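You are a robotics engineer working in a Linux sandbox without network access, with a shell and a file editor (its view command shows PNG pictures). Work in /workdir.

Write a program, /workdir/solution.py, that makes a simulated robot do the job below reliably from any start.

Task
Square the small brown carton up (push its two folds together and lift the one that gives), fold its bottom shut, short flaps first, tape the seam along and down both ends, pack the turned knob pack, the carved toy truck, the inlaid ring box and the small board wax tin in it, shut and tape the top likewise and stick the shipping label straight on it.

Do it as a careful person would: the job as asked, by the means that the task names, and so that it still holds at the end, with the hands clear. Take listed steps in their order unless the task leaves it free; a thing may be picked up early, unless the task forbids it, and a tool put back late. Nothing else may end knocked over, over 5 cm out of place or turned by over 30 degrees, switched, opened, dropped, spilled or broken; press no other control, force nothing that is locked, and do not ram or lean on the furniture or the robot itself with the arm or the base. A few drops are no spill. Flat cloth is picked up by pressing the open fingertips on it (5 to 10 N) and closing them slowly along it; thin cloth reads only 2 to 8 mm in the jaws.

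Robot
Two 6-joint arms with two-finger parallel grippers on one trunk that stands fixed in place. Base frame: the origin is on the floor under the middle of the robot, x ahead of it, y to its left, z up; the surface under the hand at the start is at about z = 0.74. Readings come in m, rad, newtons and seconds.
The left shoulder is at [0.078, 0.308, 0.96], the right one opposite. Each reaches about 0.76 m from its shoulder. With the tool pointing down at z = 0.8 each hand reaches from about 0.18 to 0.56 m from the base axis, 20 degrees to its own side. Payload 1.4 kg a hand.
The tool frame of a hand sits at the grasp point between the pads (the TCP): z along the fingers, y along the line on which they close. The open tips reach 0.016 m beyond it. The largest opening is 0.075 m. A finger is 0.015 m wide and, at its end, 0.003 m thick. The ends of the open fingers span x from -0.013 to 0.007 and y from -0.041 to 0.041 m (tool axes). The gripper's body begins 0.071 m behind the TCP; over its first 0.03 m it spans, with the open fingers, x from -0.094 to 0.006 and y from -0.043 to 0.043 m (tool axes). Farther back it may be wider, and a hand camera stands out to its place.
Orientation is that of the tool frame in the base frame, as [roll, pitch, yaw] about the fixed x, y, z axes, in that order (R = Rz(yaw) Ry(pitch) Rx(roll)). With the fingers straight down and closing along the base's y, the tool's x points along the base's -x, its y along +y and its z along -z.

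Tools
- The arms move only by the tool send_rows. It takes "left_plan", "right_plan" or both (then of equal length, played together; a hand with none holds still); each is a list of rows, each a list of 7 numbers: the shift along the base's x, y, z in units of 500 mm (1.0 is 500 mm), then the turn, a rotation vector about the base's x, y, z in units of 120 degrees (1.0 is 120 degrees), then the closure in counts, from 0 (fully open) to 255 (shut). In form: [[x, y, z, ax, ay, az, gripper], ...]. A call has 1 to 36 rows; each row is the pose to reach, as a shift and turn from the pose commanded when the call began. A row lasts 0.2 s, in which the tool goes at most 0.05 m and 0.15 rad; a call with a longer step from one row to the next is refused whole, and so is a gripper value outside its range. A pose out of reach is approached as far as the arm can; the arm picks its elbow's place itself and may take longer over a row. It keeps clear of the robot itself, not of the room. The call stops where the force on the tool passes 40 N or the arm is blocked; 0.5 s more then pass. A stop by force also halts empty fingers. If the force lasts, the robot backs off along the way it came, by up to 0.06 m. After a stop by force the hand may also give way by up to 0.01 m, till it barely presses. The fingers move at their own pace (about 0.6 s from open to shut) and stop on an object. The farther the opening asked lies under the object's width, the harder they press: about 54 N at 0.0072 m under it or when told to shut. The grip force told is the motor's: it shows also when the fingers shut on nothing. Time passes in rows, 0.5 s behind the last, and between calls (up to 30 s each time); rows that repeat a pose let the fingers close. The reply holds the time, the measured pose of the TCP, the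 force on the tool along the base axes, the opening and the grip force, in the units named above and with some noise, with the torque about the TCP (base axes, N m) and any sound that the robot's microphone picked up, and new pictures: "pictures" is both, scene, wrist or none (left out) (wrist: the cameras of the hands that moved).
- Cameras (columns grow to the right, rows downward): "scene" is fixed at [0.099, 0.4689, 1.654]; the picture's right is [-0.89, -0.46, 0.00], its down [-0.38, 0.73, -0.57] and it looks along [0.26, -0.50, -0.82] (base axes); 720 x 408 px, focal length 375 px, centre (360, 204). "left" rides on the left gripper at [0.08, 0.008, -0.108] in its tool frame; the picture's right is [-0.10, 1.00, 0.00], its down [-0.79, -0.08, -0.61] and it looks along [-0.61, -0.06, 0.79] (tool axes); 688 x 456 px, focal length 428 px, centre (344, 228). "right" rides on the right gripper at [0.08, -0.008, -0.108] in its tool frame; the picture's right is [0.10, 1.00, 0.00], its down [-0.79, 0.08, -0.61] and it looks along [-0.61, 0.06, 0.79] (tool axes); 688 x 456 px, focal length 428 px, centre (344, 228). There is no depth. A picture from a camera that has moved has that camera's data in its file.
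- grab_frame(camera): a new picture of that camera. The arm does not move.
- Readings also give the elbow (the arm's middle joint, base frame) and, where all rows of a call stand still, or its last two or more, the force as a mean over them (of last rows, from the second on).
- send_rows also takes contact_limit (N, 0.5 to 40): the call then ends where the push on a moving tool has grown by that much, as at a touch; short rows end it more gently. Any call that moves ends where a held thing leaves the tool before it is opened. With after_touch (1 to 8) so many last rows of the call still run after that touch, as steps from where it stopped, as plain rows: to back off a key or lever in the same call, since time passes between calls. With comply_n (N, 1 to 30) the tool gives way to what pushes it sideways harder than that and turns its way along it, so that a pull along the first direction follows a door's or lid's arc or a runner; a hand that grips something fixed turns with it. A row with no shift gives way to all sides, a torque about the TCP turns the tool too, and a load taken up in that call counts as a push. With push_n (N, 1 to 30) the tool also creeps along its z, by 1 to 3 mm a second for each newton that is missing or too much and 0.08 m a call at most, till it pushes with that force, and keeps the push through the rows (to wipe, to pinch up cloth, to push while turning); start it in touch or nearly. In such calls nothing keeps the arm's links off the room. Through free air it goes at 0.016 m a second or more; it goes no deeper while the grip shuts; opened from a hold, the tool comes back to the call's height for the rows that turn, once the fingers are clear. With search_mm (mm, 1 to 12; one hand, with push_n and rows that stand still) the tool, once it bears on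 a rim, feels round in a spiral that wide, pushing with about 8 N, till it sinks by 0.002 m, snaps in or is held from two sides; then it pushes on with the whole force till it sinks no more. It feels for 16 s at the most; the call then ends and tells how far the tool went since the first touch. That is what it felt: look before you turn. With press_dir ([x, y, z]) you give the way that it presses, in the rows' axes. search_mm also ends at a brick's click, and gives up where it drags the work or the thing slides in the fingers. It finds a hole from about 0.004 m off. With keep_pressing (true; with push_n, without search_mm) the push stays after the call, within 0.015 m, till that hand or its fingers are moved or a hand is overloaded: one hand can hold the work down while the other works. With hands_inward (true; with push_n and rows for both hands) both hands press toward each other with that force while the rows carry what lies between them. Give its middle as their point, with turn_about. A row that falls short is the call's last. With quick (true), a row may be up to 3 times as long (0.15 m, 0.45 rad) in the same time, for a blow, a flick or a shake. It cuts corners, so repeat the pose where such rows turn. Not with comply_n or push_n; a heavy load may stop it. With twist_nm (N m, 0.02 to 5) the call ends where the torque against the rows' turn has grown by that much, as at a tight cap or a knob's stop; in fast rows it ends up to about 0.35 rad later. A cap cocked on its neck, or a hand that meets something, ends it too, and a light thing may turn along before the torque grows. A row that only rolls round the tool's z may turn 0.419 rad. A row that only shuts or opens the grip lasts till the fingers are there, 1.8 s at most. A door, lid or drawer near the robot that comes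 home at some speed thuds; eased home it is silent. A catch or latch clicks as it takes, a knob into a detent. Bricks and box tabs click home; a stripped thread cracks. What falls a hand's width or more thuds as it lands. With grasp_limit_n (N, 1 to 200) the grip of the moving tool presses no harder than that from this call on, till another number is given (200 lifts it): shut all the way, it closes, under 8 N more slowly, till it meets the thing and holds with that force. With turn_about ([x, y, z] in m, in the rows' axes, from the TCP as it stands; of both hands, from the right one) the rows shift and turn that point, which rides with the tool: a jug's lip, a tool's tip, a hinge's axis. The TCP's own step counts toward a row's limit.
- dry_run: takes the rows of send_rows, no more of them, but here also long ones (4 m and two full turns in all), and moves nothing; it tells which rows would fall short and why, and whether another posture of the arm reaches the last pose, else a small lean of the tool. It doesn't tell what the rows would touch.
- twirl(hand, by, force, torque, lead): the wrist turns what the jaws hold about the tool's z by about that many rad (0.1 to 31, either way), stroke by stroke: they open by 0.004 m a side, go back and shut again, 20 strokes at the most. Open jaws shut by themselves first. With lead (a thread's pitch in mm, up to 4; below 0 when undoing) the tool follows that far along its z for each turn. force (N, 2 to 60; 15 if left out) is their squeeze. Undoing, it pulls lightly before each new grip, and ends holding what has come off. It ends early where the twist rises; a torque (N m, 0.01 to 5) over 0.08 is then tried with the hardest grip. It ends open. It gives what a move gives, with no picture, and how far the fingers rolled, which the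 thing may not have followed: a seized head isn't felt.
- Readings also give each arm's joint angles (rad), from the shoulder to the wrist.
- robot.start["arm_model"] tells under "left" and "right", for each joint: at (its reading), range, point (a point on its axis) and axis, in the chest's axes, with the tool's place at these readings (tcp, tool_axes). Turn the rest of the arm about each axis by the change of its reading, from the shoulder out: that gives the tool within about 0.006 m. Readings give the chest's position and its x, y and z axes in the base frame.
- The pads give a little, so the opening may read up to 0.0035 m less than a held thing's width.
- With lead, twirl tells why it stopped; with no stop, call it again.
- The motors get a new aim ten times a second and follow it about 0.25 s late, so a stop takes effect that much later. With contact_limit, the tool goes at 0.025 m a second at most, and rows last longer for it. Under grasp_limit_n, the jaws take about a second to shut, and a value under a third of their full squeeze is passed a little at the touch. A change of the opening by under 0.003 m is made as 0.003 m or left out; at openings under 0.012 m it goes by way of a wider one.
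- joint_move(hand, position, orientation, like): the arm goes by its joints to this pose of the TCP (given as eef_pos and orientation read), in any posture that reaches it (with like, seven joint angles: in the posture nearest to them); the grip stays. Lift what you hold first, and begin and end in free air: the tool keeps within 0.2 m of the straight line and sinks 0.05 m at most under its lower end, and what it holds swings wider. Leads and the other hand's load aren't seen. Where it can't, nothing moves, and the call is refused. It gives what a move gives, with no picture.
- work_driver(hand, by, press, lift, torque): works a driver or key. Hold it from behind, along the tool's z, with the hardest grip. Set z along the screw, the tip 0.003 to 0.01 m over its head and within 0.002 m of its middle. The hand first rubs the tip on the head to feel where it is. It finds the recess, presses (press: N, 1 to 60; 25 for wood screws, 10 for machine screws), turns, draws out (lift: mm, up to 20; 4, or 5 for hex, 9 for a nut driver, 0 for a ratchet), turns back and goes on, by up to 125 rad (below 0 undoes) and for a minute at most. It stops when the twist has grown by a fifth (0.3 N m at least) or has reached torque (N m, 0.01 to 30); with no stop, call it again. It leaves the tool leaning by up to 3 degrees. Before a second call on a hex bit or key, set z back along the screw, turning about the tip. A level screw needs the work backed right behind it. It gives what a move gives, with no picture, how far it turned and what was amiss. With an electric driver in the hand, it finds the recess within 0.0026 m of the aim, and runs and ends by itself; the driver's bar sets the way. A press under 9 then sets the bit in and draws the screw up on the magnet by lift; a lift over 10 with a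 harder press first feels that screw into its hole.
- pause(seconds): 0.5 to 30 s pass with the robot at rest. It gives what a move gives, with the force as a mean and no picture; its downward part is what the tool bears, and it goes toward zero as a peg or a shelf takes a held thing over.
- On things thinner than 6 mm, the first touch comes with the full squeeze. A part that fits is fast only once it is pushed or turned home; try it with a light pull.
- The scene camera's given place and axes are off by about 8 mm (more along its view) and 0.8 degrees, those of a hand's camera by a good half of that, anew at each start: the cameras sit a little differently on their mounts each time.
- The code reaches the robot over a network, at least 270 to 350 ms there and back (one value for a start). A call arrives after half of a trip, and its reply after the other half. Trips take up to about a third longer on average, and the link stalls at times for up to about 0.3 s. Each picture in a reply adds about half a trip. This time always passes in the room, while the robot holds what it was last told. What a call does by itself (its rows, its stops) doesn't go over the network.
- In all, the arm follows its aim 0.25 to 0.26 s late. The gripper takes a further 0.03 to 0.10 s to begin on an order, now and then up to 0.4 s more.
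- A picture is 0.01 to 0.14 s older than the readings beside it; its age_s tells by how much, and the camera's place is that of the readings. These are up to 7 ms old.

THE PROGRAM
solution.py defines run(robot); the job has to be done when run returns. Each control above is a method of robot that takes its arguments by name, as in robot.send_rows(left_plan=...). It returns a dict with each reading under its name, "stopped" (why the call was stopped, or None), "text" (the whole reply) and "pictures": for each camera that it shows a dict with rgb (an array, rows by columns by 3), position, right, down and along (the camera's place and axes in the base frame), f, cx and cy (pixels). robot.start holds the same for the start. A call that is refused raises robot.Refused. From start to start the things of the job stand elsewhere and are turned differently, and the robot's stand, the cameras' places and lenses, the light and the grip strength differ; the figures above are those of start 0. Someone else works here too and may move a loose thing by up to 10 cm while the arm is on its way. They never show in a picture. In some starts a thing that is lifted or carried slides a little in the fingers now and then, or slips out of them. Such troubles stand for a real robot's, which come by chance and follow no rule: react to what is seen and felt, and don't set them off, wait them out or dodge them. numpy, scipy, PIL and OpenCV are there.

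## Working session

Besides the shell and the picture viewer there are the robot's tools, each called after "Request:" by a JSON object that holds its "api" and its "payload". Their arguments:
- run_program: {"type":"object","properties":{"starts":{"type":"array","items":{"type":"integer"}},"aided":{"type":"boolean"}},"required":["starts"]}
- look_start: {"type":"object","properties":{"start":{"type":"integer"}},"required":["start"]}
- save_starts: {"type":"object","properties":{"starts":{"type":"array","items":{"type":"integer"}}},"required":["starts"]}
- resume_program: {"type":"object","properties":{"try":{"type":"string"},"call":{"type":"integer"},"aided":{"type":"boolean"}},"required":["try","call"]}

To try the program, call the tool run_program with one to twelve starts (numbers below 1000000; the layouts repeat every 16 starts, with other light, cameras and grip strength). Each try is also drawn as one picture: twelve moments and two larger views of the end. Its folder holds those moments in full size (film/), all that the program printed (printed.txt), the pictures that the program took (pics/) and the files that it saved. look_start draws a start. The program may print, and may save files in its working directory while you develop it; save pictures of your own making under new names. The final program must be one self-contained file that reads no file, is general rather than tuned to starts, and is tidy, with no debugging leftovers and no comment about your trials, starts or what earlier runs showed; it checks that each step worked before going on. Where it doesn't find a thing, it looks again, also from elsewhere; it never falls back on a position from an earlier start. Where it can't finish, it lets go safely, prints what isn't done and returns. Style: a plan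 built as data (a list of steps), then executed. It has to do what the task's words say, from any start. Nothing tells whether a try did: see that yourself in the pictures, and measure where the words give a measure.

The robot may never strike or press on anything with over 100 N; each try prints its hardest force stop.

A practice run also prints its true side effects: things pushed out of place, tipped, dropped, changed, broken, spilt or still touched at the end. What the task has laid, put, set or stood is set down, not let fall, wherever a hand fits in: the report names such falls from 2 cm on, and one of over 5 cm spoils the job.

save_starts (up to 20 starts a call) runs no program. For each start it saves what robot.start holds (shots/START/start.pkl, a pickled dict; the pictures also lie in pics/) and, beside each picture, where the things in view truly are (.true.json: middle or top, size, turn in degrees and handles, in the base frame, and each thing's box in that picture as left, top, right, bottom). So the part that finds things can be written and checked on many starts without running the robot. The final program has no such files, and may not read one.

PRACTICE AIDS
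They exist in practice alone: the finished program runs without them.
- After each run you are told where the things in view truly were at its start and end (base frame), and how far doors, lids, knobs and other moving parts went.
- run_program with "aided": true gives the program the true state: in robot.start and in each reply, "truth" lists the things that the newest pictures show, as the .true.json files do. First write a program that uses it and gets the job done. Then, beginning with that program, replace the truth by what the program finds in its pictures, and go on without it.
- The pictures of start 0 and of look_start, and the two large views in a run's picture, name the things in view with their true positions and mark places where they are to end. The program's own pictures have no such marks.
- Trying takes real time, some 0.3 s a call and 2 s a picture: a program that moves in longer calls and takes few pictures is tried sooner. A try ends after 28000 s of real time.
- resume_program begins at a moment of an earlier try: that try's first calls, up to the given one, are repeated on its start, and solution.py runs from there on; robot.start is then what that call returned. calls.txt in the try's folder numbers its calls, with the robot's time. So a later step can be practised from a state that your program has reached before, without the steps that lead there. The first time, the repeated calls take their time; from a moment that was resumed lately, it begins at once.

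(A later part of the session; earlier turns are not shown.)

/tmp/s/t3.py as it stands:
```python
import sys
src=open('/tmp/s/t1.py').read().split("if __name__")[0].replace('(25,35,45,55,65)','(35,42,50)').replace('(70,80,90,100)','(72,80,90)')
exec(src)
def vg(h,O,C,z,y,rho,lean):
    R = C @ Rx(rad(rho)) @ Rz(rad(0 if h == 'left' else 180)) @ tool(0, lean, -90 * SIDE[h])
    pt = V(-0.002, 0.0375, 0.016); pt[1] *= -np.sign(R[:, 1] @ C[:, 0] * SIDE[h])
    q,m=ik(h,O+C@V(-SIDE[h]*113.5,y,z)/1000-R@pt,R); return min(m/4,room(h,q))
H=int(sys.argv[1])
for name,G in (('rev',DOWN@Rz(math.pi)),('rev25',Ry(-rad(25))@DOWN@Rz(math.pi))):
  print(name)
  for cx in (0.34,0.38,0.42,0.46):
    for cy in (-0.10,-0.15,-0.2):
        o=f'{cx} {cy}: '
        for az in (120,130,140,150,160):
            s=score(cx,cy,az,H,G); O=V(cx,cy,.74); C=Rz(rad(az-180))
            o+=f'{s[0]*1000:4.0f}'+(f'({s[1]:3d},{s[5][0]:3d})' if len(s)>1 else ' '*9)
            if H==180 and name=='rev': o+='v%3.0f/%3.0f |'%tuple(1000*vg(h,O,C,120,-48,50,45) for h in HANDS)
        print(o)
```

```bash
cd /workdir; cat fin/a_kin.py | sed -n 1,206p
```

```text
"""Squares up a flat carton, shuts and tapes its bottom, packs it, shuts and tapes its top and labels it.

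The work is listed in PLAN at the end of the file. Lengths are metres in the base frame. Places on a
thing are millimetres in that thing's Frame, and angles that are written out are degrees.
"""
import contextlib
import copy
import itertools
import math

import cv2
import numpy as np
from numpy.linalg import norm
from scipy.optimize import least_squares
from scipy.spatial.transform import Rotation

rad, deg = math.radians, math.degrees


class Trouble(Exception):
    """A step cannot go on."""


# ---------------------------------------------------------------- geometry

def V(*a): return np.array(a, float)
def unit(v): return np.asarray(v, float) / norm(v)
def rotv(v): return cv2.Rodrigues(np.asarray(v, float))[0]
def logR(R): return Rotation.from_matrix(R).as_rotvec()
def sin(a): return math.sin(rad(a))
def cos(a): return math.cos(rad(a))
def heading(v): return deg(math.atan2(v[1], v[0]))
def wrap(a, period=360): return (a + period / 2) % period - period / 2
def Rx(a): c, s = cos(a), sin(a); return np.array([[1, 0, 0], [0, c, -s], [0, s, c]])
def Ry(a): c, s = cos(a), sin(a); return np.array([[c, 0, s], [0, 1, 0], [-s, 0, c]])
def Rz(a): c, s = cos(a), sin(a); return np.array([[c, -s, 0], [s, c, 0], [0, 0, 1]])


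TABLE = 0.74
ZERO, UP, LEVEL = V(0, 0, 0), V(0, 0, 1), np.eye(3)
DOWN = np.diag(V(-1, 1, -1))
SIGNS = np.array(list(itertools.product((-1, 1), repeat=3)), float)
BALL = np.array([unit(v) for v in itertools.product((-1, 0, 1), repeat=3) if any(v)])


class Frame:
    """A place and a turn. Called with millimetres along its axes, it gives that point in the base frame."""

    def __init__(self, origin, R): self.origin, self.R = V(*origin), R
    def __call__(self, x=0, y=0, z=0): return self.origin + self.R @ V(x, y, z) / 1000
    def along(self, x=0, y=0, z=0): return self.R @ V(x, y, z)
    def local(self, p): return (p - self.origin) @ self.R * 1000
    def box(self, middle, size, turn=LEVEL): return self(*middle), self.R @ turn, V(*size) / 2000
    def spot(self): return V(*self.origin[:2], heading(self.R[:, 0]))


def on_table(x, y, yaw=0): return Frame((x, y, TABLE), Rz(yaw))
def shifted(spot, x=0, y=0, turn=0): return V(*on_table(*spot)(x, y)[:2], spot[2] + turn)


def corners(boxes):
    """The eight corners of each box. A box is its middle, its axes and its half sizes."""
    return np.array([c + (SIGNS * h) @ A.T for c, A, h in boxes])


def outside(X, half):
    """The signed distance of points from a box about the origin."""
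    d = np.abs(X) - half
    return np.sqrt((np.maximum(d, 0) ** 2).sum(-1)) + np.minimum(d.max(-1), 0)


def distance(X, boxes):
    """How far each point stays from the nearest of the boxes."""
    if not boxes: return np.ones(len(X))
    c, A, h = map(np.array, zip(*boxes))
    return outside((X - c[:, None]) @ A, h[:, None]).min(0)


def skin(boxes, gap=0.025):
    """Points along the edges of boxes."""
    return np.vstack([np.linspace(C[i], C[j], int(norm(C[i] - C[j]) / gap) + 2) for C in corners(boxes) for i, j in EDGES])


EDGES = [(i, j) for i in range(8) for j in range(i) if bin(i ^ j).count('1') == 1]

# ---------------------------------------------------------------- the arms

HANDS = ('left', 'right')
SIDE = {'left': 1, 'right': -1}
OTHER = {'left': 'right', 'right': 'left'}
Q_LOW = V(-2.583, -1.536, 0.035, -1.536, 0.035, -2.059)
Q_HIGH = V(3.019, 2.059, 3.054, 1.536, 3.107, 2.059)
UPPER, FORE, FORE_UP, WRIST = 0.264, math.hypot(0.245, 0.06), math.atan2(0.06, 0.245), 0.074
WRIST_TO_TCP = V(0.044, 0, 0.1663)
TIP = V(-0.002, 0, 0.016)                       # the end of the shut fingers, in the tool frame
FULL_SQUEEZE = 200
STIFF = V(65, 65, 65, 12, 10, 10)               # N m per rad by which a joint trails its aim
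DRAG = V(4.5, 10, 8.5, 7.5, 6, 7) / 1000        # rad by which friction holds a joint back
SHELF = (V(-0.1, 0, 0.8335), LEVEL, V(0.265, 0.42, 0.0115))
MAST = (V(-0.3, 0, 0.8), LEVEL, V(0.268, 0.074, 0.45))
HULL = np.array([(x, side * y, z, r) for x, y, z, r in (      # the hand as the robot sees it when it keeps clear of itself
    (-40, 0, -115, 25), (-112, 0, -128, 17), (-78, 47, -45, 13), (-8, 49, -37, 12), (-47, 71, -100, 10), (88, 0, -109, 16),
    (44, 0, -133, 9), (-49, 27, -5, 9), (3, 29, 13, 8)) for side in {1, -1 if y else 1}]) / 1000


def shoulder(hand): return V(0.06, 0.3 * SIDE[hand], 0.96)
def to_limits(q): return np.minimum(q - Q_LOW, Q_HIGH - q)


def tool(az=0, tilt=0, roll=0):
    """The tool leaning by tilt from straight down so that it points towards az, then rolled."""
    return Rz(az) @ Ry(-tilt) @ DOWN @ Rz(roll)


def chain(hand, q):
    """The tool's place and turn, and a point on each joint's axis with that axis."""
    s, base = SIDE[hand], shoulder(hand)
    Z = Rz(-s * deg(q[0])); start = base + Z[:, 0] * 0.02
    elbow = start + Z @ V(math.sin(q[1]), 0, math.cos(q[1])) * UPPER
    a = q[1] + q[2] - math.pi / 2
    wrist = elbow + Z @ V(math.cos(a - FORE_UP), 0, -math.sin(a - FORE_UP)) * FORE
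    A = Z @ Ry(deg(a + q[3]) - 90); B = A @ Rx(s * (deg(q[4]) - 90)); R = B @ Rz(s * deg(q[5])) @ DOWN
    ball = wrist - A[:, 2] * WRIST
    return (ball + R @ WRIST_TO_TCP, R, np.array([base, start, elbow, wrist, ball, ball]),
            np.array([V(0, 0, -s), Z[:, 1], Z[:, 1], Z[:, 1], s * A[:, 0], s * B[:, 2]]))


def fk(hand, q): return chain(hand, q)[:2]


def jacobian(hand, q, pt=ZERO):
    """How the tool point pt moves with each joint."""
    p, R, points, axes = chain(hand, q)
    return np.cross(axes, p + R @ pt - points).T


def ik(hand, p, R):
    """Joint angles, and the margin in rad to the nearest limit (negative: out of reach)."""
    s = SIDE[hand]; w = p - R @ WRIST_TO_TCP - shoulder(hand)
    yaw = math.atan2(w[1], w[0]); M = Rz(-deg(yaw)) @ R @ DOWN
    swing = -math.asin(max(-1, min(1, M[1, 2]))); pitch = math.atan2(M[0, 2], M[2, 2])
    x = math.hypot(w[0], w[1]) - 0.02 + WRIST * math.sin(pitch); z = w[2] + WRIST * math.cos(pitch)
    d = math.hypot(x, z)
    bend = math.acos(max(-1, min(1, (d * d - UPPER ** 2 - FORE ** 2) / (2 * UPPER * FORE))))
    lift = math.atan2(x, z) - math.atan2(FORE * math.sin(bend), UPPER + FORE * math.cos(bend))
    q = V(-s * yaw, lift, bend + FORE_UP, pitch - lift - bend - FORE_UP + math.pi, s * swing + math.pi / 2,
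          s * math.atan2(M[1, 0], M[1, 1]))
    return q, min(to_limits(q).min(), (UPPER + FORE - d - 0.01) * 6)


def links(hand, q):
    """The arm without its hand as balls: their middles and radii. The last is the motor that juts out of the wrist."""
    _, _, P, axes = chain(hand, q)
    middles = [P[2], 0.55 * P[2] + 0.45 * P[3], 0.22 * P[2] + 0.78 * P[3], P[3], P[4], P[4] + SIDE[hand] * axes[4] * 0.07]
    return np.array(middles), V(0.04, 0.05, 0.04, 0.045, 0.036, 0.038)


def balls(hand, q):
    """Arm and hand as the balls that the robot keeps clear of itself."""
    (p, R), (X, r) = fk(hand, q), links(hand, q)
    return np.vstack([X[:5], p + HULL[:, :3] @ R.T]), np.r_[r[:5], HULL[:, 3]]


def arm_room(hand, q, boxes):
    """How far each of an arm's links stays from the boxes."""
    X, r = links(hand, q)
    return distance(X, boxes) - r


def leeway(hand, X, r):
    """How far an arm's balls stay from the robot's own body, beyond the gap that the robot keeps."""
    post = outside(X - shoulder(hand) + UP * 0.08, UP * 0.08) - 0.057
    return (np.minimum(distance(X, [SHELF, MAST]), post) - r).min() - 0.011


def apart(X, r, Y, s):
    """How far two arms' balls stay from each other, beyond the gap that the robot keeps."""
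    return (norm(X[:, None] - Y, axis=2) - r[:, None] - s).min() - 0.016


def finger_points(gap, side, backs=(0, 10, 20, 32, 44, 56, 70, 87)):
    """Points on the skin of one finger, these mm behind its end, in the tool frame."""
    P = []
    for back in backs:
        flare = min(3 + 0.18 * min(back, 20) + 0.65 * max(back - 20, 0), 30)
        for x in np.linspace(-max(9, 8 + back * 0.98), 6, 2 + back // 20):
            P += [(x, side * (gap * 500 + y), 16 - back) for y in (0, flare)]
    return np.array(P) / 1000


PALM = np.array([(x, y, z) for z in (-71, -101) for x in np.linspace(-94, 6, 6) for y in (-43, -22, 0, 22, 43)]
                + [(-44 + 31 * cos(a), 31 * sin(a), z) for z in (-120, -145, -170) for a in range(0, 360, 45)]
                + [(x, 0, -128 + x / 8) for x in (0, 20, 40, 60)]
                + [(80 + x, y, -108 + z) for x in (-18, 18) for y in (-22, 22) for z in (-22, 8)]) / 1000
FINGER, FINGER_SIDE = np.vstack([finger_points(0, -1), finger_points(0, 1)]), np.repeat((-1, 1), len(finger_points(0, 1)))


def hand_points(gap):
    """Points on the skin of a hand, in the tool frame."""
    return np.vstack([FINGER + np.outer(FINGER_SIDE, V(0, gap / 2, 0)), PALM])


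def counts(gap):
    """The closure that gives this opening, in mm."""
    return int(round(np.interp(gap, (0, 16.6, 27, 40, 45.6, 51, 61, 75), (255, 200, 160, 120, 100, 80, 50, 0))))
```

View /workdir/runs/100_start51/film/01_220s.png

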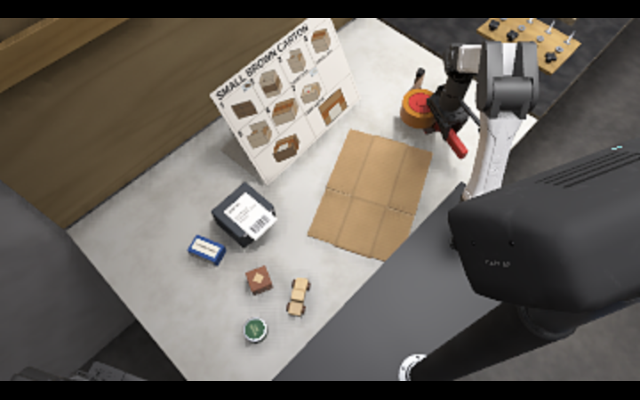

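```bash
cd /workdir; cat tools/lays.py; cat /tmp/t3.py; cat /tmp/x5.py; cat tools/L.py; cat /tmp/all.sh
```

```text
exec(open('/workdir/tools/L.py').read())
from truth import *
LEAF=[(.71,-.305,0),(.617,-.252,4),(.71,-.255,0),(.569,-.323,3),(.83,-.29,0),(.66,-.265,0),(.71,-.265,-5),(.75,-.17,0),(.745,-.35,0),(.70,-.16,0),(.713,-.125,0),(.68,-.33,0),(.644,-.284,4),(.65,-.185,0),(.60,-.17,0),(.725,-.22,0)]
SIDES=[.35,.33,.43,.344,.296,.37,.4,.45,.35,.45,.49,.28,.444,.35,.4,.44]
FLAT=[(.506,-.221,-89),(.382,-.209,-96),(.523,-.255,-116),(.302,-.241,-66),(.551,-.217,-120),(.365,-.21,-100),(.414,-.129,-28),(.423,-.136,-75),(.494,-.114,-99),(.464,-.133,-95),(.448,-.163,2),(.33,-.221,-87),(.362,-.193,-1),(.418,-.194,-73),(.316,-.078,-58),(.437,-.09,-100)]
def lay(k):
    T=things(k);t=T.get('shipping label');f=T.get('label feeder')
    lab=V(*t['centre'][:2],t['yaw']) if t else shifted(V(*f['centre'][:2],f['yaw']),0,-26)
    return dict(feeder=lab,leaflet=V(*LEAF[k]))
def fixed(k): return Room([b for n,s in lay(k).items() for b in shape(n,s)],XE[k],dict.fromkeys(HANDS,0))
def show(h): return ' '.join(f'{n}={getattr(h,n):.{0 if abs(c[1])>1 else 2}f}' for n,c in h.CHOICES.items())+f' | {h.left_over:.1f}'
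def why(h,room_,th=0.7):
    S=Room.strain;log={}
    def st(self,ways,work=(),mm=7):
        r=S(self,ways,work,mm);K=['lim','give','self','behind','table','fixed','work','arm'];names=[h_[0]+':'+k for h_ in ways for k in K]+['apart']
        for n,v in zip(names,r):
            if v>th: log[n]=max(log.get(n,0),v)
        return [0*v for v in r]
    Room.strain=st;r=max(h.strains(room_));Room.strain=S
    if r>th: log['other']=r
    return ' '.join(f'{n}={v:.1f}' for n,v in log.items())
def each(h,room):
    S=Room.strain;K=['lim','give','self','behind','table','fixed','work','arm'];n=[0]
    def st(self,ways,work=(),mm=7):
        r=S(self,ways,work,mm);names=[h_[0]+':'+k for h_ in ways for k in K]+['apart']
        print(n[0],' '.join(f'{a}={v:.1f}' for a,v in zip(names,r) if v>0.3), *[fmt(np.degrees(w.solve(h_)[0])) for h_,w in ways.items()]);n[0]+=1
        return r
    Room.strain=st;h.strains(room);Room.strain=S
src=open('/tmp/t1.py').read();exec(src[:src.index("if __name__")])
for k in map(int,sys.argv[1].split(',')):
    job=ideal(k);t=time.time();job.log_hold=lambda h:None
    old=_dec(pickle.load(open(f'/tmp/old/lay{k}.pkl','rb')))
    print('==',k,'old',f'{old.left_over:.1f}',fmt(old.flat*[1000,1000,1]),fmt(old.standing*[1000,1000,1]),end=' ')
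    arrange(job);pickle.dump(_enc(job.layout),open(f'/tmp/lay{k}.pkl','wb'))
    print('      ',*[f'{type(h).__name__[:4]}:{why(h,fixtures(job),0.9)}' for _,h in job.layout.holds() if why(h,fixtures(job),0.9)],'cpu',round(time.time()-t),flush=True)
exec(open('/workdir/tools/lays.py').read())
for s,f,spot in ((29,'fail',(412,-227,-74)),(37,'s3',(429,-148,-66)),(31,'s3',(452,-95,-81)),(28,'s3',(460,-176,-76)),(24,'s3',(465,-135,-83))):
    job=load_state(f'/workdir/runs/099_start{s}/{f}.pkl');job.carton=Carton(V(*spot)/V(1000,1000,1));job.log_hold=lambda h:None
    h=job.hold(Squaring);print('==',s,show(h),'near',job.near);room=job.room('carton')
    each(h,room);r=h.strains(room);print(fmt(r[:2],1),fmt(r[2+17:-17:18],1))
import glob,sys,os
TOOLS=1;sys.path.insert(0,'/workdir/tools')
exec(''.join(open(f).read() for f in sorted(glob.glob('/workdir/fin/*.py'))+['/workdir/src/devtail.py']))
def save(ims,cols,scale=1,name='a'):
    ims=[cv2.resize(np.ascontiguousarray(i),None,fx=scale,fy=scale,interpolation=cv2.INTER_AREA) for i in ims];h=max(i.shape[0] for i in ims);w=max(i.shape[1] for i in ims)
    S=np.zeros((h*-(-len(ims)//cols),w*cols,3),'uint8')
    for k,i in enumerate(ims):S[k//cols*h:k//cols*h+i.shape[0],k%cols*w:k%cols*w+i.shape[1]]=i
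    cv2.imwrite(f'/workdir/pics/{name}.png',S[...,::-1])
def drawn(v,boxes,im=None,col=(255,0,255)):
    im=v.rgb.copy() if im is None else im;m,n=outline(v,boxes,0.004)
    if len(m):
        for u in v.px(on_edges(corners(boxes),m)):
            x,y=np.round(u).astype(int)
            if 0<=y<im.shape[0] and 0<=x<im.shape[1]:im[y,x]=col
    return im
def views_of(run,job,first=0,last=1e9):
    """Views rebuilt from a run's pictures (the other arm is taken to be at rest)."""
    import json,types
    out=[];ref={}
    for f in sorted(glob.glob(f'/workdir/runs/{run}/pics/*.png'),key=lambda f:int(os.path.basename(f).split('_')[0])):
        if not first<=int(os.path.basename(f).split('_')[0])<=last: continue
        j=json.load(open(f[:-4]+'.json'));cam=f[:-4].split('_')[-1];j['rgb']=cv2.imread(f)[...,::-1].copy()
        arms={h:types.SimpleNamespace(q_read=REST[h].solve(h)[0],gap=75) for h in HANDS};v=View(cam,j,arms)
        if cam in HANDS:
            R=v.R@camera_axes(cam).T;v.arms[cam]=(ik(cam,v.p-R@CAMERA_AT[cam],R)[0],0.075)
        out.append(job.eyes.refresh(v))
    return out
export OMP_NUM_THREADS=1 OPENBLAS_NUM_THREADS=1; python3 /tmp/t2.py 0,1,2,3,4,5,6,7 > /tmp/o1.txt 2>&1 & python3 /tmp/t2.py 8,9,10,11,12,13,14,15 > /tmp/o2.txt 2>&1; wait; cat /tmp/o1.txt /tmp/o2.txt | sed 's/knob pack/K/;s/toy truck/T/;s/ring box/R/;s/wax tin/W/;s/. by_right.*//;s/ -\?[0-9]*\]/]/;s/direct/d/;s/#[0-9]* //;s/\[[-0-9 ]*\] \[/[/;s/eft tilt//;s/ight tilt//' | grep -v '^ *$' | uniq | tr -d '\n' | sed 's/==/\n==/g;s/  */ /g'
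```

```bash
cd /workdir; cat fin/g_job.py fin/h_carry.py
```

```text
# ---------------------------------------------------------------- the job's state

REST = {'left': Way(V(0.26, 0.40, 0.99), tool(25, 10), pt=ZERO), 'right': Way(V(0.26, -0.44, 0.99), tool(-30, 10), pt=ZERO)}
CAMERA_AT = {hand: V(0.08, 0.008 * SIDE[hand], -0.108) for hand in HANDS}


def camera_axes(hand):
    """A hand camera's right, down and along in the tool frame, as columns."""
    along, down = unit((-0.61, -0.06 * SIDE[hand], 0.79)), V(-0.79, -0.08 * SIDE[hand], -0.61)
    right = unit(np.cross(down, along))
    return np.c_[right, np.cross(along, right), along]


def watching(hand, eye, target, roll):
    """The waypoint that puts a hand's camera at eye, with target above the fingers in its picture."""
    along = unit(target - eye); down = rotv(along * rad(roll)) @ unit(np.cross(along, np.cross(V(1, 0, 0), along)))
    R = np.c_[np.cross(down, along), down, along] @ Rx(-13) @ camera_axes(hand).T
    return Way(eye, R, 75, pt=CAMERA_AT[hand])


class Job(Bot):
    """The robot, its cameras and what it knows of the table."""

    def __init__(self, robot):
        super().__init__(robot)
        self.carton, self.spots = None, {}      # spots: x, y and yaw of each thing that stands on the table
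        self.doubts = []                        # other states that the carton may be in, until it has been seen
        self.layout, self.gun_home = None, None
        self.missed = []                        # the hands and waypoints of grasps that came to nothing
        self.holding = {}                       # by hand: the thing in it, the grip, and the spot that it was taken from

    def boxes(self, *without):
        """What stands on the table, as boxes."""
        things = [box for name, spot in self.spots.items() if name not in without for box in shape(name, spot)]
        return things + [box for carton in (self.carton, *self.doubts) if 'carton' not in without for box in carton.boxes()]

    def room(self, *without): return Room(self.boxes(*without), self.near, {hand: arm.offset for hand, arm in self.arms.items()}, self.missed)

    def expect(self, carton, *otherwise):
        """Notes the state that the carton is about to be brought into. It may stay as it is, or end otherwise."""
        self.carton, self.doubts = carton, [self.carton, *otherwise]

    def rest(self, *hands, boxes=None):
        for hand in hands or HANDS:
            if norm(self.arms[hand].goal(ZERO).p - REST[hand].p) > 0.03:
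                self.travel(hand, REST[hand], boxes or self.boxes())

    def hold(self, kind, room=None, **given):
        """The best hold of a kind for the carton as it is, sought also from the choices that the layout has made."""
        tried = []
        for start in [(), *(hold.choices for _, hold in self.layout.holds() if type(hold) is kind)]:
            tried.append(kind.suited(room or self.room('carton'), start, **{'carton': self.carton, **given}))
            if tried[-1].left_over < 1: break
        best = min(tried, key=lambda hold: hold.left_over)
        self.log_hold(best)
        return best

    def withdraw(self, ways, **options):
        """Moves the hands towards their waypoints as far as they reach with ease."""
        for hand, way in ways.items():
            arm, own_room = self.arms[hand], self.own_room(hand)
            for p in np.linspace(way.p, arm.goal(way.pt).p, 9):
                ways[hand] = way.but(p=p)
                q, margin = ways[hand].solve(hand)
                if min(margin + 0.03, *to_limits(q - arm.offset)) > 0.04 and own_room(q) > min(0.003, own_room(arm.q) - 0.002): break
        return self.move(ways, **{'step': 18, **options})

    def freedom(self, hand, way):
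        """How far an arm at a waypoint would be from the other arm."""
        arm, other = self.arms[hand], self.arms[OTHER[hand]]
        return apart(*balls(hand, way.solve(hand)[0] - arm.offset), *balls(other.hand, other.q - other.offset))

    def go(self, hand, way, boxes=None, **options):
        """Takes a hand to a waypoint, the other one making way where it has to."""
        if self.freedom(hand, way) < 0.005: self.rest(OTHER[hand])
        self.travel(hand, way, boxes or self.boxes(), **options)

    def gather(self, ways):
        """Takes both hands to their waypoints, first the one whose place is the freer."""
        for hand in sorted(ways, key=lambda hand: -self.freedom(hand, ways[hand])): self.go(hand, ways[hand])
        self.settle(*ways)

    def viewpoints(self, hand, targets, boxes, reach, sides):
        """One viewpoint on each target, in postures that differ as much as they can, in a short order.

        sides gives for the first targets from about which way they are to be seen.
        """
        points, own_room, chosen = hand_points(0.075), self.own_room(hand), []
        for target, side in itertools.zip_longest(targets, sides):
            fine = []
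            for spread in np.linspace(0.1, 0.5, 600 if side is None else 2000):
                slant = unit(V(*self.rng.normal(size=2) * 0.55, 1) if side is None else unit(side) + self.rng.normal(size=3) * spread)
                way = watching(hand, target + slant * self.rng.uniform(*reach), target, self.rng.uniform(-180, 180))
                q, margin = way.solve(hand)
                ordinary = slant[2] > 0.6 and abs(q[4] - math.pi / 2) < 0.9 and margin > 0.2 and chain(hand, q)[2][3:, 0].min() > 0.14
                if ordinary and own_room(q) > 0.02 and clearance(hand, q, points, boxes) > 0.035:
                    unlike = [norm((q - c) * V(1.5, 1.5, 1.5, 1, 1, 0.6)) for c, _ in chosen] or [-norm(q - self.arms[hand].q)]
                    fine.append((min(unlike), q, way))
                    if len(fine) == (25 if side is None else 6): break
            if fine: chosen.append(max(fine, key=lambda f: f[0])[1:])
        q = self.arms[hand].q
        while chosen:
            q, way = chosen.pop(int(np.argmin([abs(c - q).max() for c, _ in chosen])))
            yield way

    def tour(self, hand, targets, boxes, reach=(0.27, 0.42), sides=()):
        """Takes a hand's picture of each target that it can get a view of."""
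        for way in self.viewpoints(hand, targets, boxes, reach, sides):
            try: self.travel(hand, way, boxes)
            except Trouble: continue
            yield self.eyes.look(hand)

    def spot_of(self, name, views, near=None, witnesses=1):
        """Where at least so many of the views show a thing, or None. What has a colour like its own is left out of them."""
        alike = ('carton', 'leaflet', 'gun', 'toy truck', 'ring box') if name in ('toy truck', 'ring box') else ()
        spot, seen = locate(name, views, self.boxes(name, *{'carton', *self.spots} - {*alike}), near)
        return spot if len({patch.view for patch in seen}) >= witnesses else None

    def note(self, name, spot):
        """Keeps a thing's new spot, at the one of its like turns that is nearest to the old; gives how far it moved."""
        old = self.spots[name]
        self.spots[name] = V(*spot[:2], old[2] + wrap(spot[2] - old[2], SYMMETRY[name]))
        return norm(spot[:2] - old[:2])

    def find(self, name):
        """Looks for a thing that is not where it was, ever wider about that place."""
        self.rest()
        last, views = on_table(*self.spots[name]), [self.eyes.look('scene')]
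        hand = 'left' if last.origin[1] > -0.1 else 'right'
        for spread in (30, 80, 150):
            views += self.tour(hand, [last(*self.rng.normal(size=2) * spread) for _ in range(2)], self.boxes() + UNEXPLORED[:1])
            spot = self.spot_of(name, views)
            if spot is not None: return self.note(name, spot)
            hand = OTHER[hand] if abs(last.origin[1]) < 0.25 else hand
        raise Trouble(f'the {name} is not to be seen')

    def see_carton(self, *hands):
        """Looks at the carton from the scene camera and with the hands, and brings its state up to date. Gives the views."""
        views = []
        for _ in range(3):
            for hand in hands or HANDS:
                middle, sides = corners(self.carton.boxes()[::3]).mean((0, 1)), [self.carton.frame.along(0, SIDE[hand], 1.1)]
                views += self.tour(hand, [middle] * 2, self.boxes(), (0.33, 0.45), () if self.carton.lying else sides)
            views.append(self.eyes.look('scene'))
            carton, share = seen_carton(views, (self.carton, *self.doubts))
            self.log(carton, share, views)
            if share > 0.5:
                self.carton, self.doubts = carton, []
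                return views
            self.rest(*hands)
        raise Trouble('the carton is not to be seen as it should be')


UNEXPLORED = [(V(0.5, 0, TABLE), LEVEL, V(0.4, 1, 0.09)), (V(0.86, -0.3, TABLE), LEVEL, V(0.3, 0.4, 0.4)),
              (V(0.4, 0.9, 1), LEVEL, V(1, 0.33, 1)), (V(0.4, -1, 1), LEVEL, V(1, 0.28, 1))]
OVERVIEW = {'left': [(0.27, 0.2), (0.5, 0.25), (0.52, 0.05)], 'right': [(0.45, -0.5), (0.64, -0.3), (0.24, -0.35)]}
CARTON_MARKS = {'left': [(-70, -70), (-70, 70), (-40, 0), (0, -60), (0, 60), (-70, 0)],
                'right': [(-50, -70), (-50, 70), (200, -70), (200, 70), (75, 0), (150, 0)]}


def survey(job):
    """Looks at the table from many postures, and calibrates arms and cameras on the flat carton."""
    first = [job.eyes.refresh(View(camera, job.robot.start['pictures'][camera], job.arms)) for camera in ('scene', 'right')]
    job.rest(boxes=UNEXPLORED)
    views = [job.eyes.look('scene')]
    spot = flat_carton(first + views)
    for hand in ('right', 'left'):
        views += job.tour(hand, [V(x, y, TABLE) for x, y in OVERVIEW[hand]], UNEXPLORED, (0.36, 0.48))
        if spot is None: spot = flat_carton(views)
        if spot is None: raise Trouble('the flat carton is not to be seen')
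        views += job.tour(hand, [on_table(*spot)(*mark) for mark in CARTON_MARKS[hand]], UNEXPLORED)
        job.rest(hand, boxes=UNEXPLORED)
    job.carton, share = job.eyes.calibrate(views, spot, (50, 45, 30, 18, 10, 6))
    job.log(job.carton, share, views)
    if share < 0.5: raise Trouble('the pictures of the flat carton do not agree')
    job.near, job.sides = table_edges(views)
    for name in ('feeder', 'leaflet', 'gun', *GOODS):
        hand = 'right' if name in ('leaflet', 'gun') else 'left'
        for witnesses in (2, 2, 2, 1):
            spot = feeder(views) if name == 'feeder' else leaflet(views, job.boxes()) if name == 'leaflet' else job.spot_of(name, views, None, witnesses)
            if spot is not None: break
            views += job.tour(hand, [V(x, y, TABLE) + job.rng.normal(size=3) * V(0.06, 0.06, 0) for x, y in OVERVIEW[hand]], UNEXPLORED)
        else:
            raise Trouble(f'the {name} is not to be seen')
        job.spots[name] = spot
    job.gun_home = job.spots['gun']

# ---------------------------------------------------------------- carrying things

TAKEN_AT = {'knob pack': V(0, 0, 29), 'toy truck': V(0, 0, 31), 'ring box': V(0, 0, 29), 'wax tin': V(0, 0, 25), 'gun': V(-75, -18, 25)}
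JAWS = {'knob pack': 48, 'toy truck': 28, 'ring box': 52, 'wax tin': 56, 'gun': 23}     # a thing's width between the pads, mm
GENTLE_SQUEEZE = 20     # N
HOPELESS = 14           # an awkwardness at which a move is not tried
WEIGHT = {'gun': (V(30, -5, 25), 4), **{name: (V(0, 0, 18), 1) for name in GOODS}}      # where its weight acts, and that weight


def grips(name, tilts, point=None):
    """The tool's places on a thing, at these tilts and from each side that the thing can be taken from."""
    point, sides = TAKEN_AT[name] if point is None else point, range(0, 360, np.clip(SYMMETRY[name], 30, 180))
    return [Frame(Rz(az * (name in GOODS)) @ point / 1000, tool(az, tilt)) for az in sides for tilt in tilts]


def grasp(spot, grip, gap=None, up=0):
    """The waypoint at which the hand has the grip on a thing at spot."""
    at = on_table(*spot)
    return Way(at(*grip.origin * 1000) + UP * up / 1000, at.R @ grip.R, gap, pt=ZERO)


def wide(name): return min(JAWS[name] + 32, 75)
def eyeing(way): return way.but(p=way.p + UP * 0.03 + way.R @ V(0.04, 0, -0.07))


def awkwardness(room, hand, name, spot, grip):
    """How much stands against a hand taking a thing from spot, or leaving it there, with this grip."""
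    way = grasp(spot, grip, wide(name))
    if way.solve(hand)[1] < 0: return 50
    points = way.p + hand_points(way.gap / 1000) @ way.R.T
    strain = [s for w in (way, way.back(50), eyeing(way)) for s in room.strain({hand: w}, shape(name, spot)[::2] * (name == 'gun'))]
    missed = sum(hand == other and norm(way.p - w.p) < 0.02 and norm(way.R - w.R) < 0.4 for other, w in room.missed)
    return norm(strain + [room.keeps(points[:len(FINGER)], 10), room.keeps(points[len(FINGER):], 28) / 2]) + 0.5 * (1 + way.R[2, 2]) + 3 * missed


def pick(job, name, choose):
    """Takes a thing up from the table. choose() gives the awkwardness, the hand, the grip and whatever goes with them."""
    sought = False
    for _ in range(7):
        cost, *choice = choose()
        if cost > HOPELESS:
            if job.find(name) > 0.01: continue
            raise Trouble(f'there is no way to move the {name}')
        hand, grip = choice[:2]; arm = job.arms[hand]
        job.rest(OTHER[hand])
        job.go(hand, eyeing(grasp(job.spots[name], grip, 75)))
        spot = job.spot_of(name, [job.eyes.look(hand)], job.spots[name])
        sought = spot is None and not sought
        if sought: job.find(name)
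        if sought or spot is not None and job.note(name, spot) > 0.02: continue
        way = grasp(job.spots[name], grip, wide(name))
        job.move({hand: way.back(45)}, hold=1); job.settle(hand)
        if job.move({hand: [way.back(k) for k in (34, 23, 13, 8, 4, 0)]}, hold=1) and norm(arm.pose(ZERO)[0] - way.p) < 0.012:
            job.move({hand: way.but(gap=0)}, hold=5, grasp_limit_n=FULL_SQUEEZE if name == 'gun' else GENTLE_SQUEEZE)
        if arm.opening == 0 and (abs(arm.gap - JAWS[name]) < 7 if name == 'gun' else arm.gap > 20):
            arm.load = grip.local(WEIGHT[name][0] / 1000) / 1000, WEIGHT[name][1]
            arm.held = grip.local(GUN_SKIN / 1000 if name == 'gun' else skin(shape(name, ZERO)) - UP * TABLE) / 1000
            job.holding[hand] = name, grip, job.spots[name]
            if job.withdraw({hand: way.but(gap=0).back(0, 55)}, hold=1) and arm.holds(): return choice
        else:
            job.missed.append((hand, way))
        arm.release()
        job.move({hand: Way(gap=75)}, hold=2); job.withdraw({hand: way.but(gap=75).back(30, 45)})
    raise Trouble(f'the {name} cannot be picked up')


def lost(job, name, hand):
    """Whether a thing has slipped out of the hand. It is then taken to lie below that hand."""
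    if job.arms[hand].holds(): return False
    job.arms[hand].release()
    job.spots[name] = V(*job.arms[hand].pose(ZERO)[0][:2], 0)
    return True


def bring(job, name, hand, way):
    """Takes the hand that holds a thing to a waypoint. False where the thing slipped out on the way."""
    try:
        job.go(hand, way, job.boxes(name), turn=0.1)
    except Trouble:
        if job.arms[hand].holds(): raise
    return not lost(job, name, hand)


def put(job, name, hand, grip, spot):
    """Sets the thing in a hand down at spot. False where it slipped out on the way."""
    if not bring(job, name, hand, grasp(spot, grip, up=45)): return False
    job.move({hand: grasp(spot, grip, up=12)}, step=15, hold=1); job.settle(hand)
    if lost(job, name, hand): return False
    job.arms[hand].release()
    job.move({hand: grasp(spot, grip, up=-1)}, step=5, hold=1)
    job.move({hand: grasp(spot, grip, wide(name))}, hold=3)
    job.withdraw({hand: grasp(spot, grip).back(30, 35)})
    job.spots[name] = V(*spot)
    return True


def set_down(job, hand):
    """Sets the thing in a hand down where it was taken from."""
    name, grip, spot = job.holding[hand]
    if not put(job, name, hand, grip, spot): job.find(name)


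def carry(job, name, choose):
    """Moves a thing. choose() gives the awkwardness, the hand, the grip and the spot to take it to."""
    for _ in range(4):
        if put(job, name, *pick(job, name, choose)): return
        job.find(name)
    raise Trouble(f'the {name} keeps slipping')


def free_spots(job, name, about, yaws, points=np.zeros((0, 3))):
    """Spots on the table where a thing stands clear of the others and of the points: nearest to about first, tight ones last."""
    others, (right, left), tight = job.boxes(name), job.sides, []
    places = itertools.product(np.arange(job.near + 0.035, 0.64, 0.02), np.arange(right + 0.04, left - 0.035, 0.02))
    for (x, y), yaw in itertools.product(sorted(places, key=lambda place: norm(place - about[:2]))[:400], yaws):
        own = shape(name, (x, y, yaw)); edges = skin(own[:1])
        if max(job.near - edges[:, 0].min(), right - edges[:, 1].min(), edges[:, 1].max() - left) > -0.005: continue
        clear = distance(skin(own), others).min()
        if clear > 0.012 and distance(points, own).min(initial=1) > 0.028:
            if clear > 0.025: yield V(x, y, yaw)
            else: tight.append(V(x, y, yaw))
    yield from tight


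def best_move(job, name, spots, further=lambda spot: 0):
    """The least awkwardness, and its hand, grip and spot, for moving a thing to one of the spots; earlier ones are preferred.

    further(spot) is the awkwardness of what is to be done with the thing from there.
    """
    room, best = job.room(name), (40,)
    hands, tilts = (['right'], range(-50, 51, 10)) if name == 'gun' else (HANDS, range(-30, 41, 10))
    takes = sorted(((awkwardness(room, hand, name, job.spots[name], grip), hand, grip) for hand in hands for grip in grips(name, tilts)), key=lambda t: t[0])
    for k, spot in enumerate(spots):
        if k * 0.004 + takes[0][0] > best[0] - 0.3: break
        place, move = k * 0.004 + 3 * math.exp((job.near - spot[0]) / 0.03), (best[0],)
        for cost, hand, grip in takes:
            if place + cost < min(move[0], HOPELESS):
                move = min(move, (place + cost + awkwardness(room, hand, name, spot, grip), hand, grip, spot), key=lambda m: m[0])
        if move[1:]: best = min(best, (move[0] + further(spot), *move[1:]), key=lambda m: m[0])
    job.log_choice(name, best)
    return best


def taking_later(job, name):
    """A function of a spot: how awkward it will be to take one of the goods from there when the carton stands ready for it."""
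    room = job.room('carton', 'gun', *GOODS)
    room.boxes += Carton(job.layout.standing, False, 90, lower=[90] * 4).boxes()
    return lambda spot: min(awkwardness(room, hand, name, spot, grip) for hand in HANDS for grip in grips(name, (0, 20, 40)))


def clear_away(job, points, names):
    """Moves those of the named things away that stand among the points, or that could not be taken from their spots later."""
    for name in sorted(set(names) & set(job.spots), key=lambda name: -job.spots[name][1]):
        spot = job.spots[name]
        if name == 'gun': about, yaws, later = spot - V(0, 0.05, 0), (40, 20, 0, -20), lambda spot: 0
        else: about, yaws, later = spot + V(0, 0.05, 0), (*spot[2] + V(0, 45, -45, 90, -90), 0, 90), taking_later(job, name)
        def choose(): return best_move(job, name, free_spots(job, name, about, yaws, points), later)

        if distance(points, shape(name, spot)).min() < 0.02 or (later(spot) > 8 and choose()[0] < 6):
            carry(job, name, choose)
            job.rest()


def move_gun(job, yaw, spots, further=lambda spot: 0):
    """Carries the gun to one of spots(), which are turned to about yaw. Where one grip will not do, it stops half way."""
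    def direct(): return best_move(job, 'gun', spots(), further)
    def half_way():
        turn = job.spots['gun'][2] + wrap(yaw - job.spots['gun'][2]) / 2
        return best_move(job, 'gun', free_spots(job, 'gun', V(0.42, -0.5), turn + V(0, 25, -25)))

    if direct()[0] > 8 and half_way()[0] < direct()[0] - 4: carry(job, 'gun', half_way)
    carry(job, 'gun', direct)


def lay_gun_ready(job):
    """Turns the gun on the table so that the right hand can take the grip for taping."""
    def regrip(spot): return awkwardness(job.room('gun'), 'right', 'gun', spot, GUN_GRIP)
    if regrip(job.spots['gun']) > 1.5:
        points = Sweep(*job.layout.to_come(job.carton)).points
        move_gun(job, 50, lambda: free_spots(job, 'gun', V(0.38, -0.56), (50, 35, 65), points), regrip)


def return_gun(job):
    """Puts the gun back where it lay at first."""
    def at_home(spot): return norm(spot[:2] - job.gun_home[:2]) < 0.03 and abs(wrap(spot[2] - job.gun_home[2])) < 17
    def spots(): return filter(at_home, itertools.chain([job.gun_home], free_spots(job, 'gun', job.gun_home, job.gun_home[2] + V(0, 12, -12))))
    for _ in range(3):
        job.find('gun')
        if at_home(job.spots['gun']): return
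        move_gun(job, job.gun_home[2], spots)
    raise Trouble('the gun is not back in its place')
```

```bash
cd /workdir; cat fin/k_pack.py; sed -n 150,216p runs/100_start54/log.txt | cut -c1-200
```

```text
# ---------------------------------------------------------------- packing

# The hand only just fits into the carton, and the short flaps swing down to 40 mm above its floor, so the taller things go
# in the middle. A slot gives the thing's x, y and z there, the hand's lean along and across the carton that keeps it off
# the walls, where on the thing it is held (how far along and how high), and how far it sways out past its neighbours.
SLOTS = {'knob pack': (-16, 42, 0, -4, 22, 12, 32, 0), 'toy truck': (-14, -20, 0, -2, 0, 7, 34, 0),
         'ring box': (-4, 26, 36, -1, 13, 0, 32, 0), 'wax tin': (74, 19, 0, 40, 11, -2, 28, 3)}
BESIDE, INSIDE, OVER_FLAPS = 25, 65, 200    # mm above the floor


def held_at(name): return V(SLOTS[name][5], 0, SLOTS[name][6])


def in_slot(carton, name, gap=None, up=0, aside=ZERO):
    """The waypoint at which a held thing stands on one of its bottom edges in its slot, or up mm on the way there."""
    at, (x, y, z, lean, cant, _, _, sway) = carton.frame, SLOTS[name]
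    x, lean = V(x, lean) + sway * min(max(up, 0) / BESIDE, 1)
    x, y, lean, cant = between(V(x, y, lean, cant), V(min(x, 55), 10, max(lean, 5), 8), np.interp(up, (INSIDE, OVER_FLAPS), (0, 1)))
    edge = V(0, math.copysign(GOODS[name][1] / 2, cant), 0)
    place = V(x, y, 2 * BOARD + up + z * (1 - up / OVER_FLAPS)) + aside - edge + Rx(cant) @ (edge + held_at(name))
    return Way(at(*place), at.R @ Rx(cant) @ tool(0, lean), gap, pt=ZERO)


def packing_take(job, name):
    """A function of a spot: the awkwardness, hand and grip of the best way to take a thing from there for its slot.

    Only the right hand reaches into the carton.
    """
    room, takes = job.room(name), grips(name, SLOTS[name][3:4], held_at(name))
    return lambda spot: min(((awkwardness(room, 'right', name, spot, grip), 'right', grip) for grip in takes), key=lambda t: t[0])


def hand_over(job, name):
    """Moves a thing to where the right hand can take it for its slot: first between the arms, then to the right."""
    def move(about, further): return best_move(job, name, free_spots(job, name, about, range(-180, 180, 30)), further)

    def direct():
        take = packing_take(job, name)
        return lambda spot: take(spot)[0]

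    def by_right():
        at_once, room = direct(), job.room(name)
        return lambda spot: min(at_once(spot), 2.5 + min(awkwardness(room, 'right', name, spot, grip) for grip in grips(name, (10, 30))))

    middle = V(max(0.28, job.near + 0.05), 0.12)
    if by_right()(job.spots[name]) > 4.5 and move(middle, by_right())[0] > 5.5:
        clear_away(job, on_table(*middle).origin + np.vstack([disc(r, 20) for r in (20, 50)]) / 1000, [other for other in GOODS if other != name])
    for about, further in ((middle, by_right), (V(0.33, -0.2), direct)):
        cost = further()(job.spots[name])
        if cost > 4.5 or (cost > 2.2 and move(about, further())[0] < cost - 1.2): carry(job, name, lambda: move(about, further()))


def lower_in(job, name, hand):
    """Lowers the thing in a hand into its slot and lets it go. Where it meets something, it tries beside that."""
    arm, outward = job.arms[hand], np.sign(V(*SLOTS[name][:2], 0))
    def way(*step): return in_slot(job.carton, name, *step)

    for aside in outward * V((0, 0, 0), (3, 6, 0), (5, -6, 0)):
        job.move({hand: way(None, OVER_FLAPS, aside)}, step=20, hold=1); job.settle(hand)
        job.move({hand: way(None, INSIDE, aside)}, step=12, hold=1); job.settle(hand)
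        job.move({hand: [way(None, BESIDE, aside), way(None, 3, aside)]}, step=6, hold=1)
        job.log_text(f'{name} miss {fmt(job.carton.frame.local(arm.pose(ZERO)[0]) - job.carton.frame.local(way(None, 3, aside).p))}')
        if arm.pose(ZERO)[0][2] < way(None, 15).p[2] or not arm.holds(): break
    arm.release()
    job.move({hand: way(None, -2, aside)}, step=4, hold=1)
    job.move({hand: way(min(arm.gap + 9, 75), 0, aside)}, hold=3)
    job.move({hand: [way(None, BESIDE, aside), way(None, INSIDE, aside), way(None, OVER_FLAPS)]}, step=14)


def fell_in(job, name):
    """Looks for a thing that has slipped out of the hand, and tells whether it lies in the carton."""
    def off_opening(): return outside(job.carton.frame.local(on_table(*job.spots[name]).origin)[:2], V(LENGTH, WIDTH) / 2)
    try:
        job.find(name)
    except Trouble:
        if off_opening() < 60: return True
        raise
    return off_opening() < 0


def pack(job, name):
    def choose():
        hand_over(job, name)
        return packing_take(job, name)(job.spots[name])

    for _ in range(4):
        bring_back(job)
        hand, _ = pick(job, name, choose)
        kept = bring(job, name, hand, in_slot(job.carton, name, None, OVER_FLAPS))
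        if kept: lower_in(job, name, hand)
        if kept or fell_in(job, name):
            del job.spots[name]
            return job.see_carton(hand)
    raise Trouble(f'the {name} keeps slipping')
#321 l[-111 -14 137] F[7 1 -0] r[109 -7 130] F[-6 -0 -0] lW=88 c[437 -122 903]-92/165
#322 l[-136 -7 121] F[1 1 0] r[134 -7 127] F[-0 -0 -0] lW=88 c[400 -119 895]-92/180
#323 l[-155 -4 172] F[-0 -0 1] r[143 -6 152] F[0 -0 -0] 
  see #332 [391 -132 -93] 0.79 n5 sk90 [0 3 1 2] err[13 -8 0]-1
7 lay it on its side #332 cpu14 real1055 m262 lW=88 c[400 -119 895]-92/180
  Raising -0 47 23 84 0.30 0.00 0.00 | 0.2
#335 l[-1 -114 154] F[0 0 0] g44 
#336 l[7 -106 182] F[2 1 -5] g3 ft=-19 lW=88 c[404 -120 899]-89/178
#337 l[3 75 172] F[0 0 -1] g2 ft=-4 lW=88 c[465 -70 795]-39/90
#338 l[2 75 171] F[-0 0 -0] g40 ft=-4 lW=88 c[465 -70 792]-39/90
#339 l[-36 76 206] F[-1 0 1] g40 
  see #348 [414 -138 -40] 0.67 n5 sk90 [1 4 -2 2] err[5 -8 2]-1
8 stand it on its bottom #348 cpu3 real1105 m262 ft=-4 lW=88 c[465 -70 792]-39/90
  knob #348 2.6 l20[579 211 -155][269 140 60]
#352 l[-104 361 72] F[0 0 -0] 
#353 l[-98 370 58] F[-0 0 -0] 
#354 l[-102 368 55] F[0 0 0] 
#355 l[-97 376 31] F[-0 -0 -0] 
#356 l[-95 377 31] F[-0 -0 0] g47 
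#357 l[-99 376 82] F[-0 -0 1] g47 
#359 l[-290 119 41] F[-0 0 1] g47 
#360 l[-291 113 25] F[0 0 0] g47 
#361 l[-288 114 26] F[0 -0 0] g47 
#362 l[-290 121 34] F[1 -0 -5] g47 
#363 l[-293 122 30] F[1 -0 -1] 
#364 l[-292 131 91] F[-0 -0 1] 
  knob #364 0.6 r10[269 140 60][269 -260 -60]
#368 r[-289 119 76] F[0 -0 -0] 
#369 r[-289 123 56] F[0 0 -0] 
#370 r[-289 124 55] F[0 -0 0] 
#371 r[-291 128 31] F[0 0 -1] 
#372 r[-291 128 28] F[0 -0 1] g47 
#373 r[-289 126 81] F[0 0 0] g47 
#375 r[-31 -186 45] F[-0 1 -5] g47 
#376 r[-27 -187 25] F[-0 1 -4] g47 
#377 r[-31 -188 25] F[0 0 -3] g47 
#378 r[-37 -187 37] F[1 3 -14] g47 
#379 r[-38 -189 29] F[0 1 -2] 
#380 r[-40 -185 94] F[0 0 -0] 
#383 r[-31 -190 76] F[-0 0 -0] 
#384 r[-30 -189 60] F[0 -0 0] 
#385 r[-35 -189 31] F[0 -0 0] 
#386 r[-37 -189 31] F[0 -0 1] g47 
#387 r[-35 -187 87] F[0 -0 -0] g47 
#389 r[-4 6 244] F[0 0 -1] g47 
#390 r[-0 8 226] F[0 -0 -1] g47 
#391 r[-3 29 113] F[-0 0 -0] g47 
#392 r[-3 35 96] F[-0 0 -1] g47 
#393 r[-3 29 51] F[-0 0 -1] g47 
  knob pack miss [1 0 2]
#394 r[-5 26 44] F[-0 1 -1] g47 
#395 r[-5 26 45] F[0 0 -0] g56 
#396 r[-5 5 243] F[0 -0 -0] g56 
  see #401 [412 -139 -39] 0.73 n3 sk90 [3 1 -5 3] err[2 -11 2]-0
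9 pack the knob pack #401 cpu11 real1271 m262 ft=-4 lW=88 c[465 -70 792]-39/90
  toy  #401 0.4 l0[360 189 -81][249 140 -30]
#406 l[-247 222 76] F[0 0 0] g59 
#407 l[-246 222 31] F[-0 -0 0] g59 
#408 l[-248 222 29] F[-0 -0 1] g30 
#409 l[-247 223 85] F[0 -0 1] g30 
#411 l[-304 113 43] F[-0 -0 1] g30 
#412 l[-304 113 29] F[-0 -0 1] g30 
#413 l[-306 113 30] F[0 -0 2] g60  heard: thud, thud
#414 l[-303 113 95] F[0 -0 1] g60 
  TROUBLE #430 pack: the toy truck is not to be seen
#431 l[-415 255 203] F[0 -0 -1] r[-80 39 267] F[-0 -0 1] 
  see #442 [413 -139 -40] 0.70 n5 sk90 [2 3 -3 1] err[4 -9 2]-1
```

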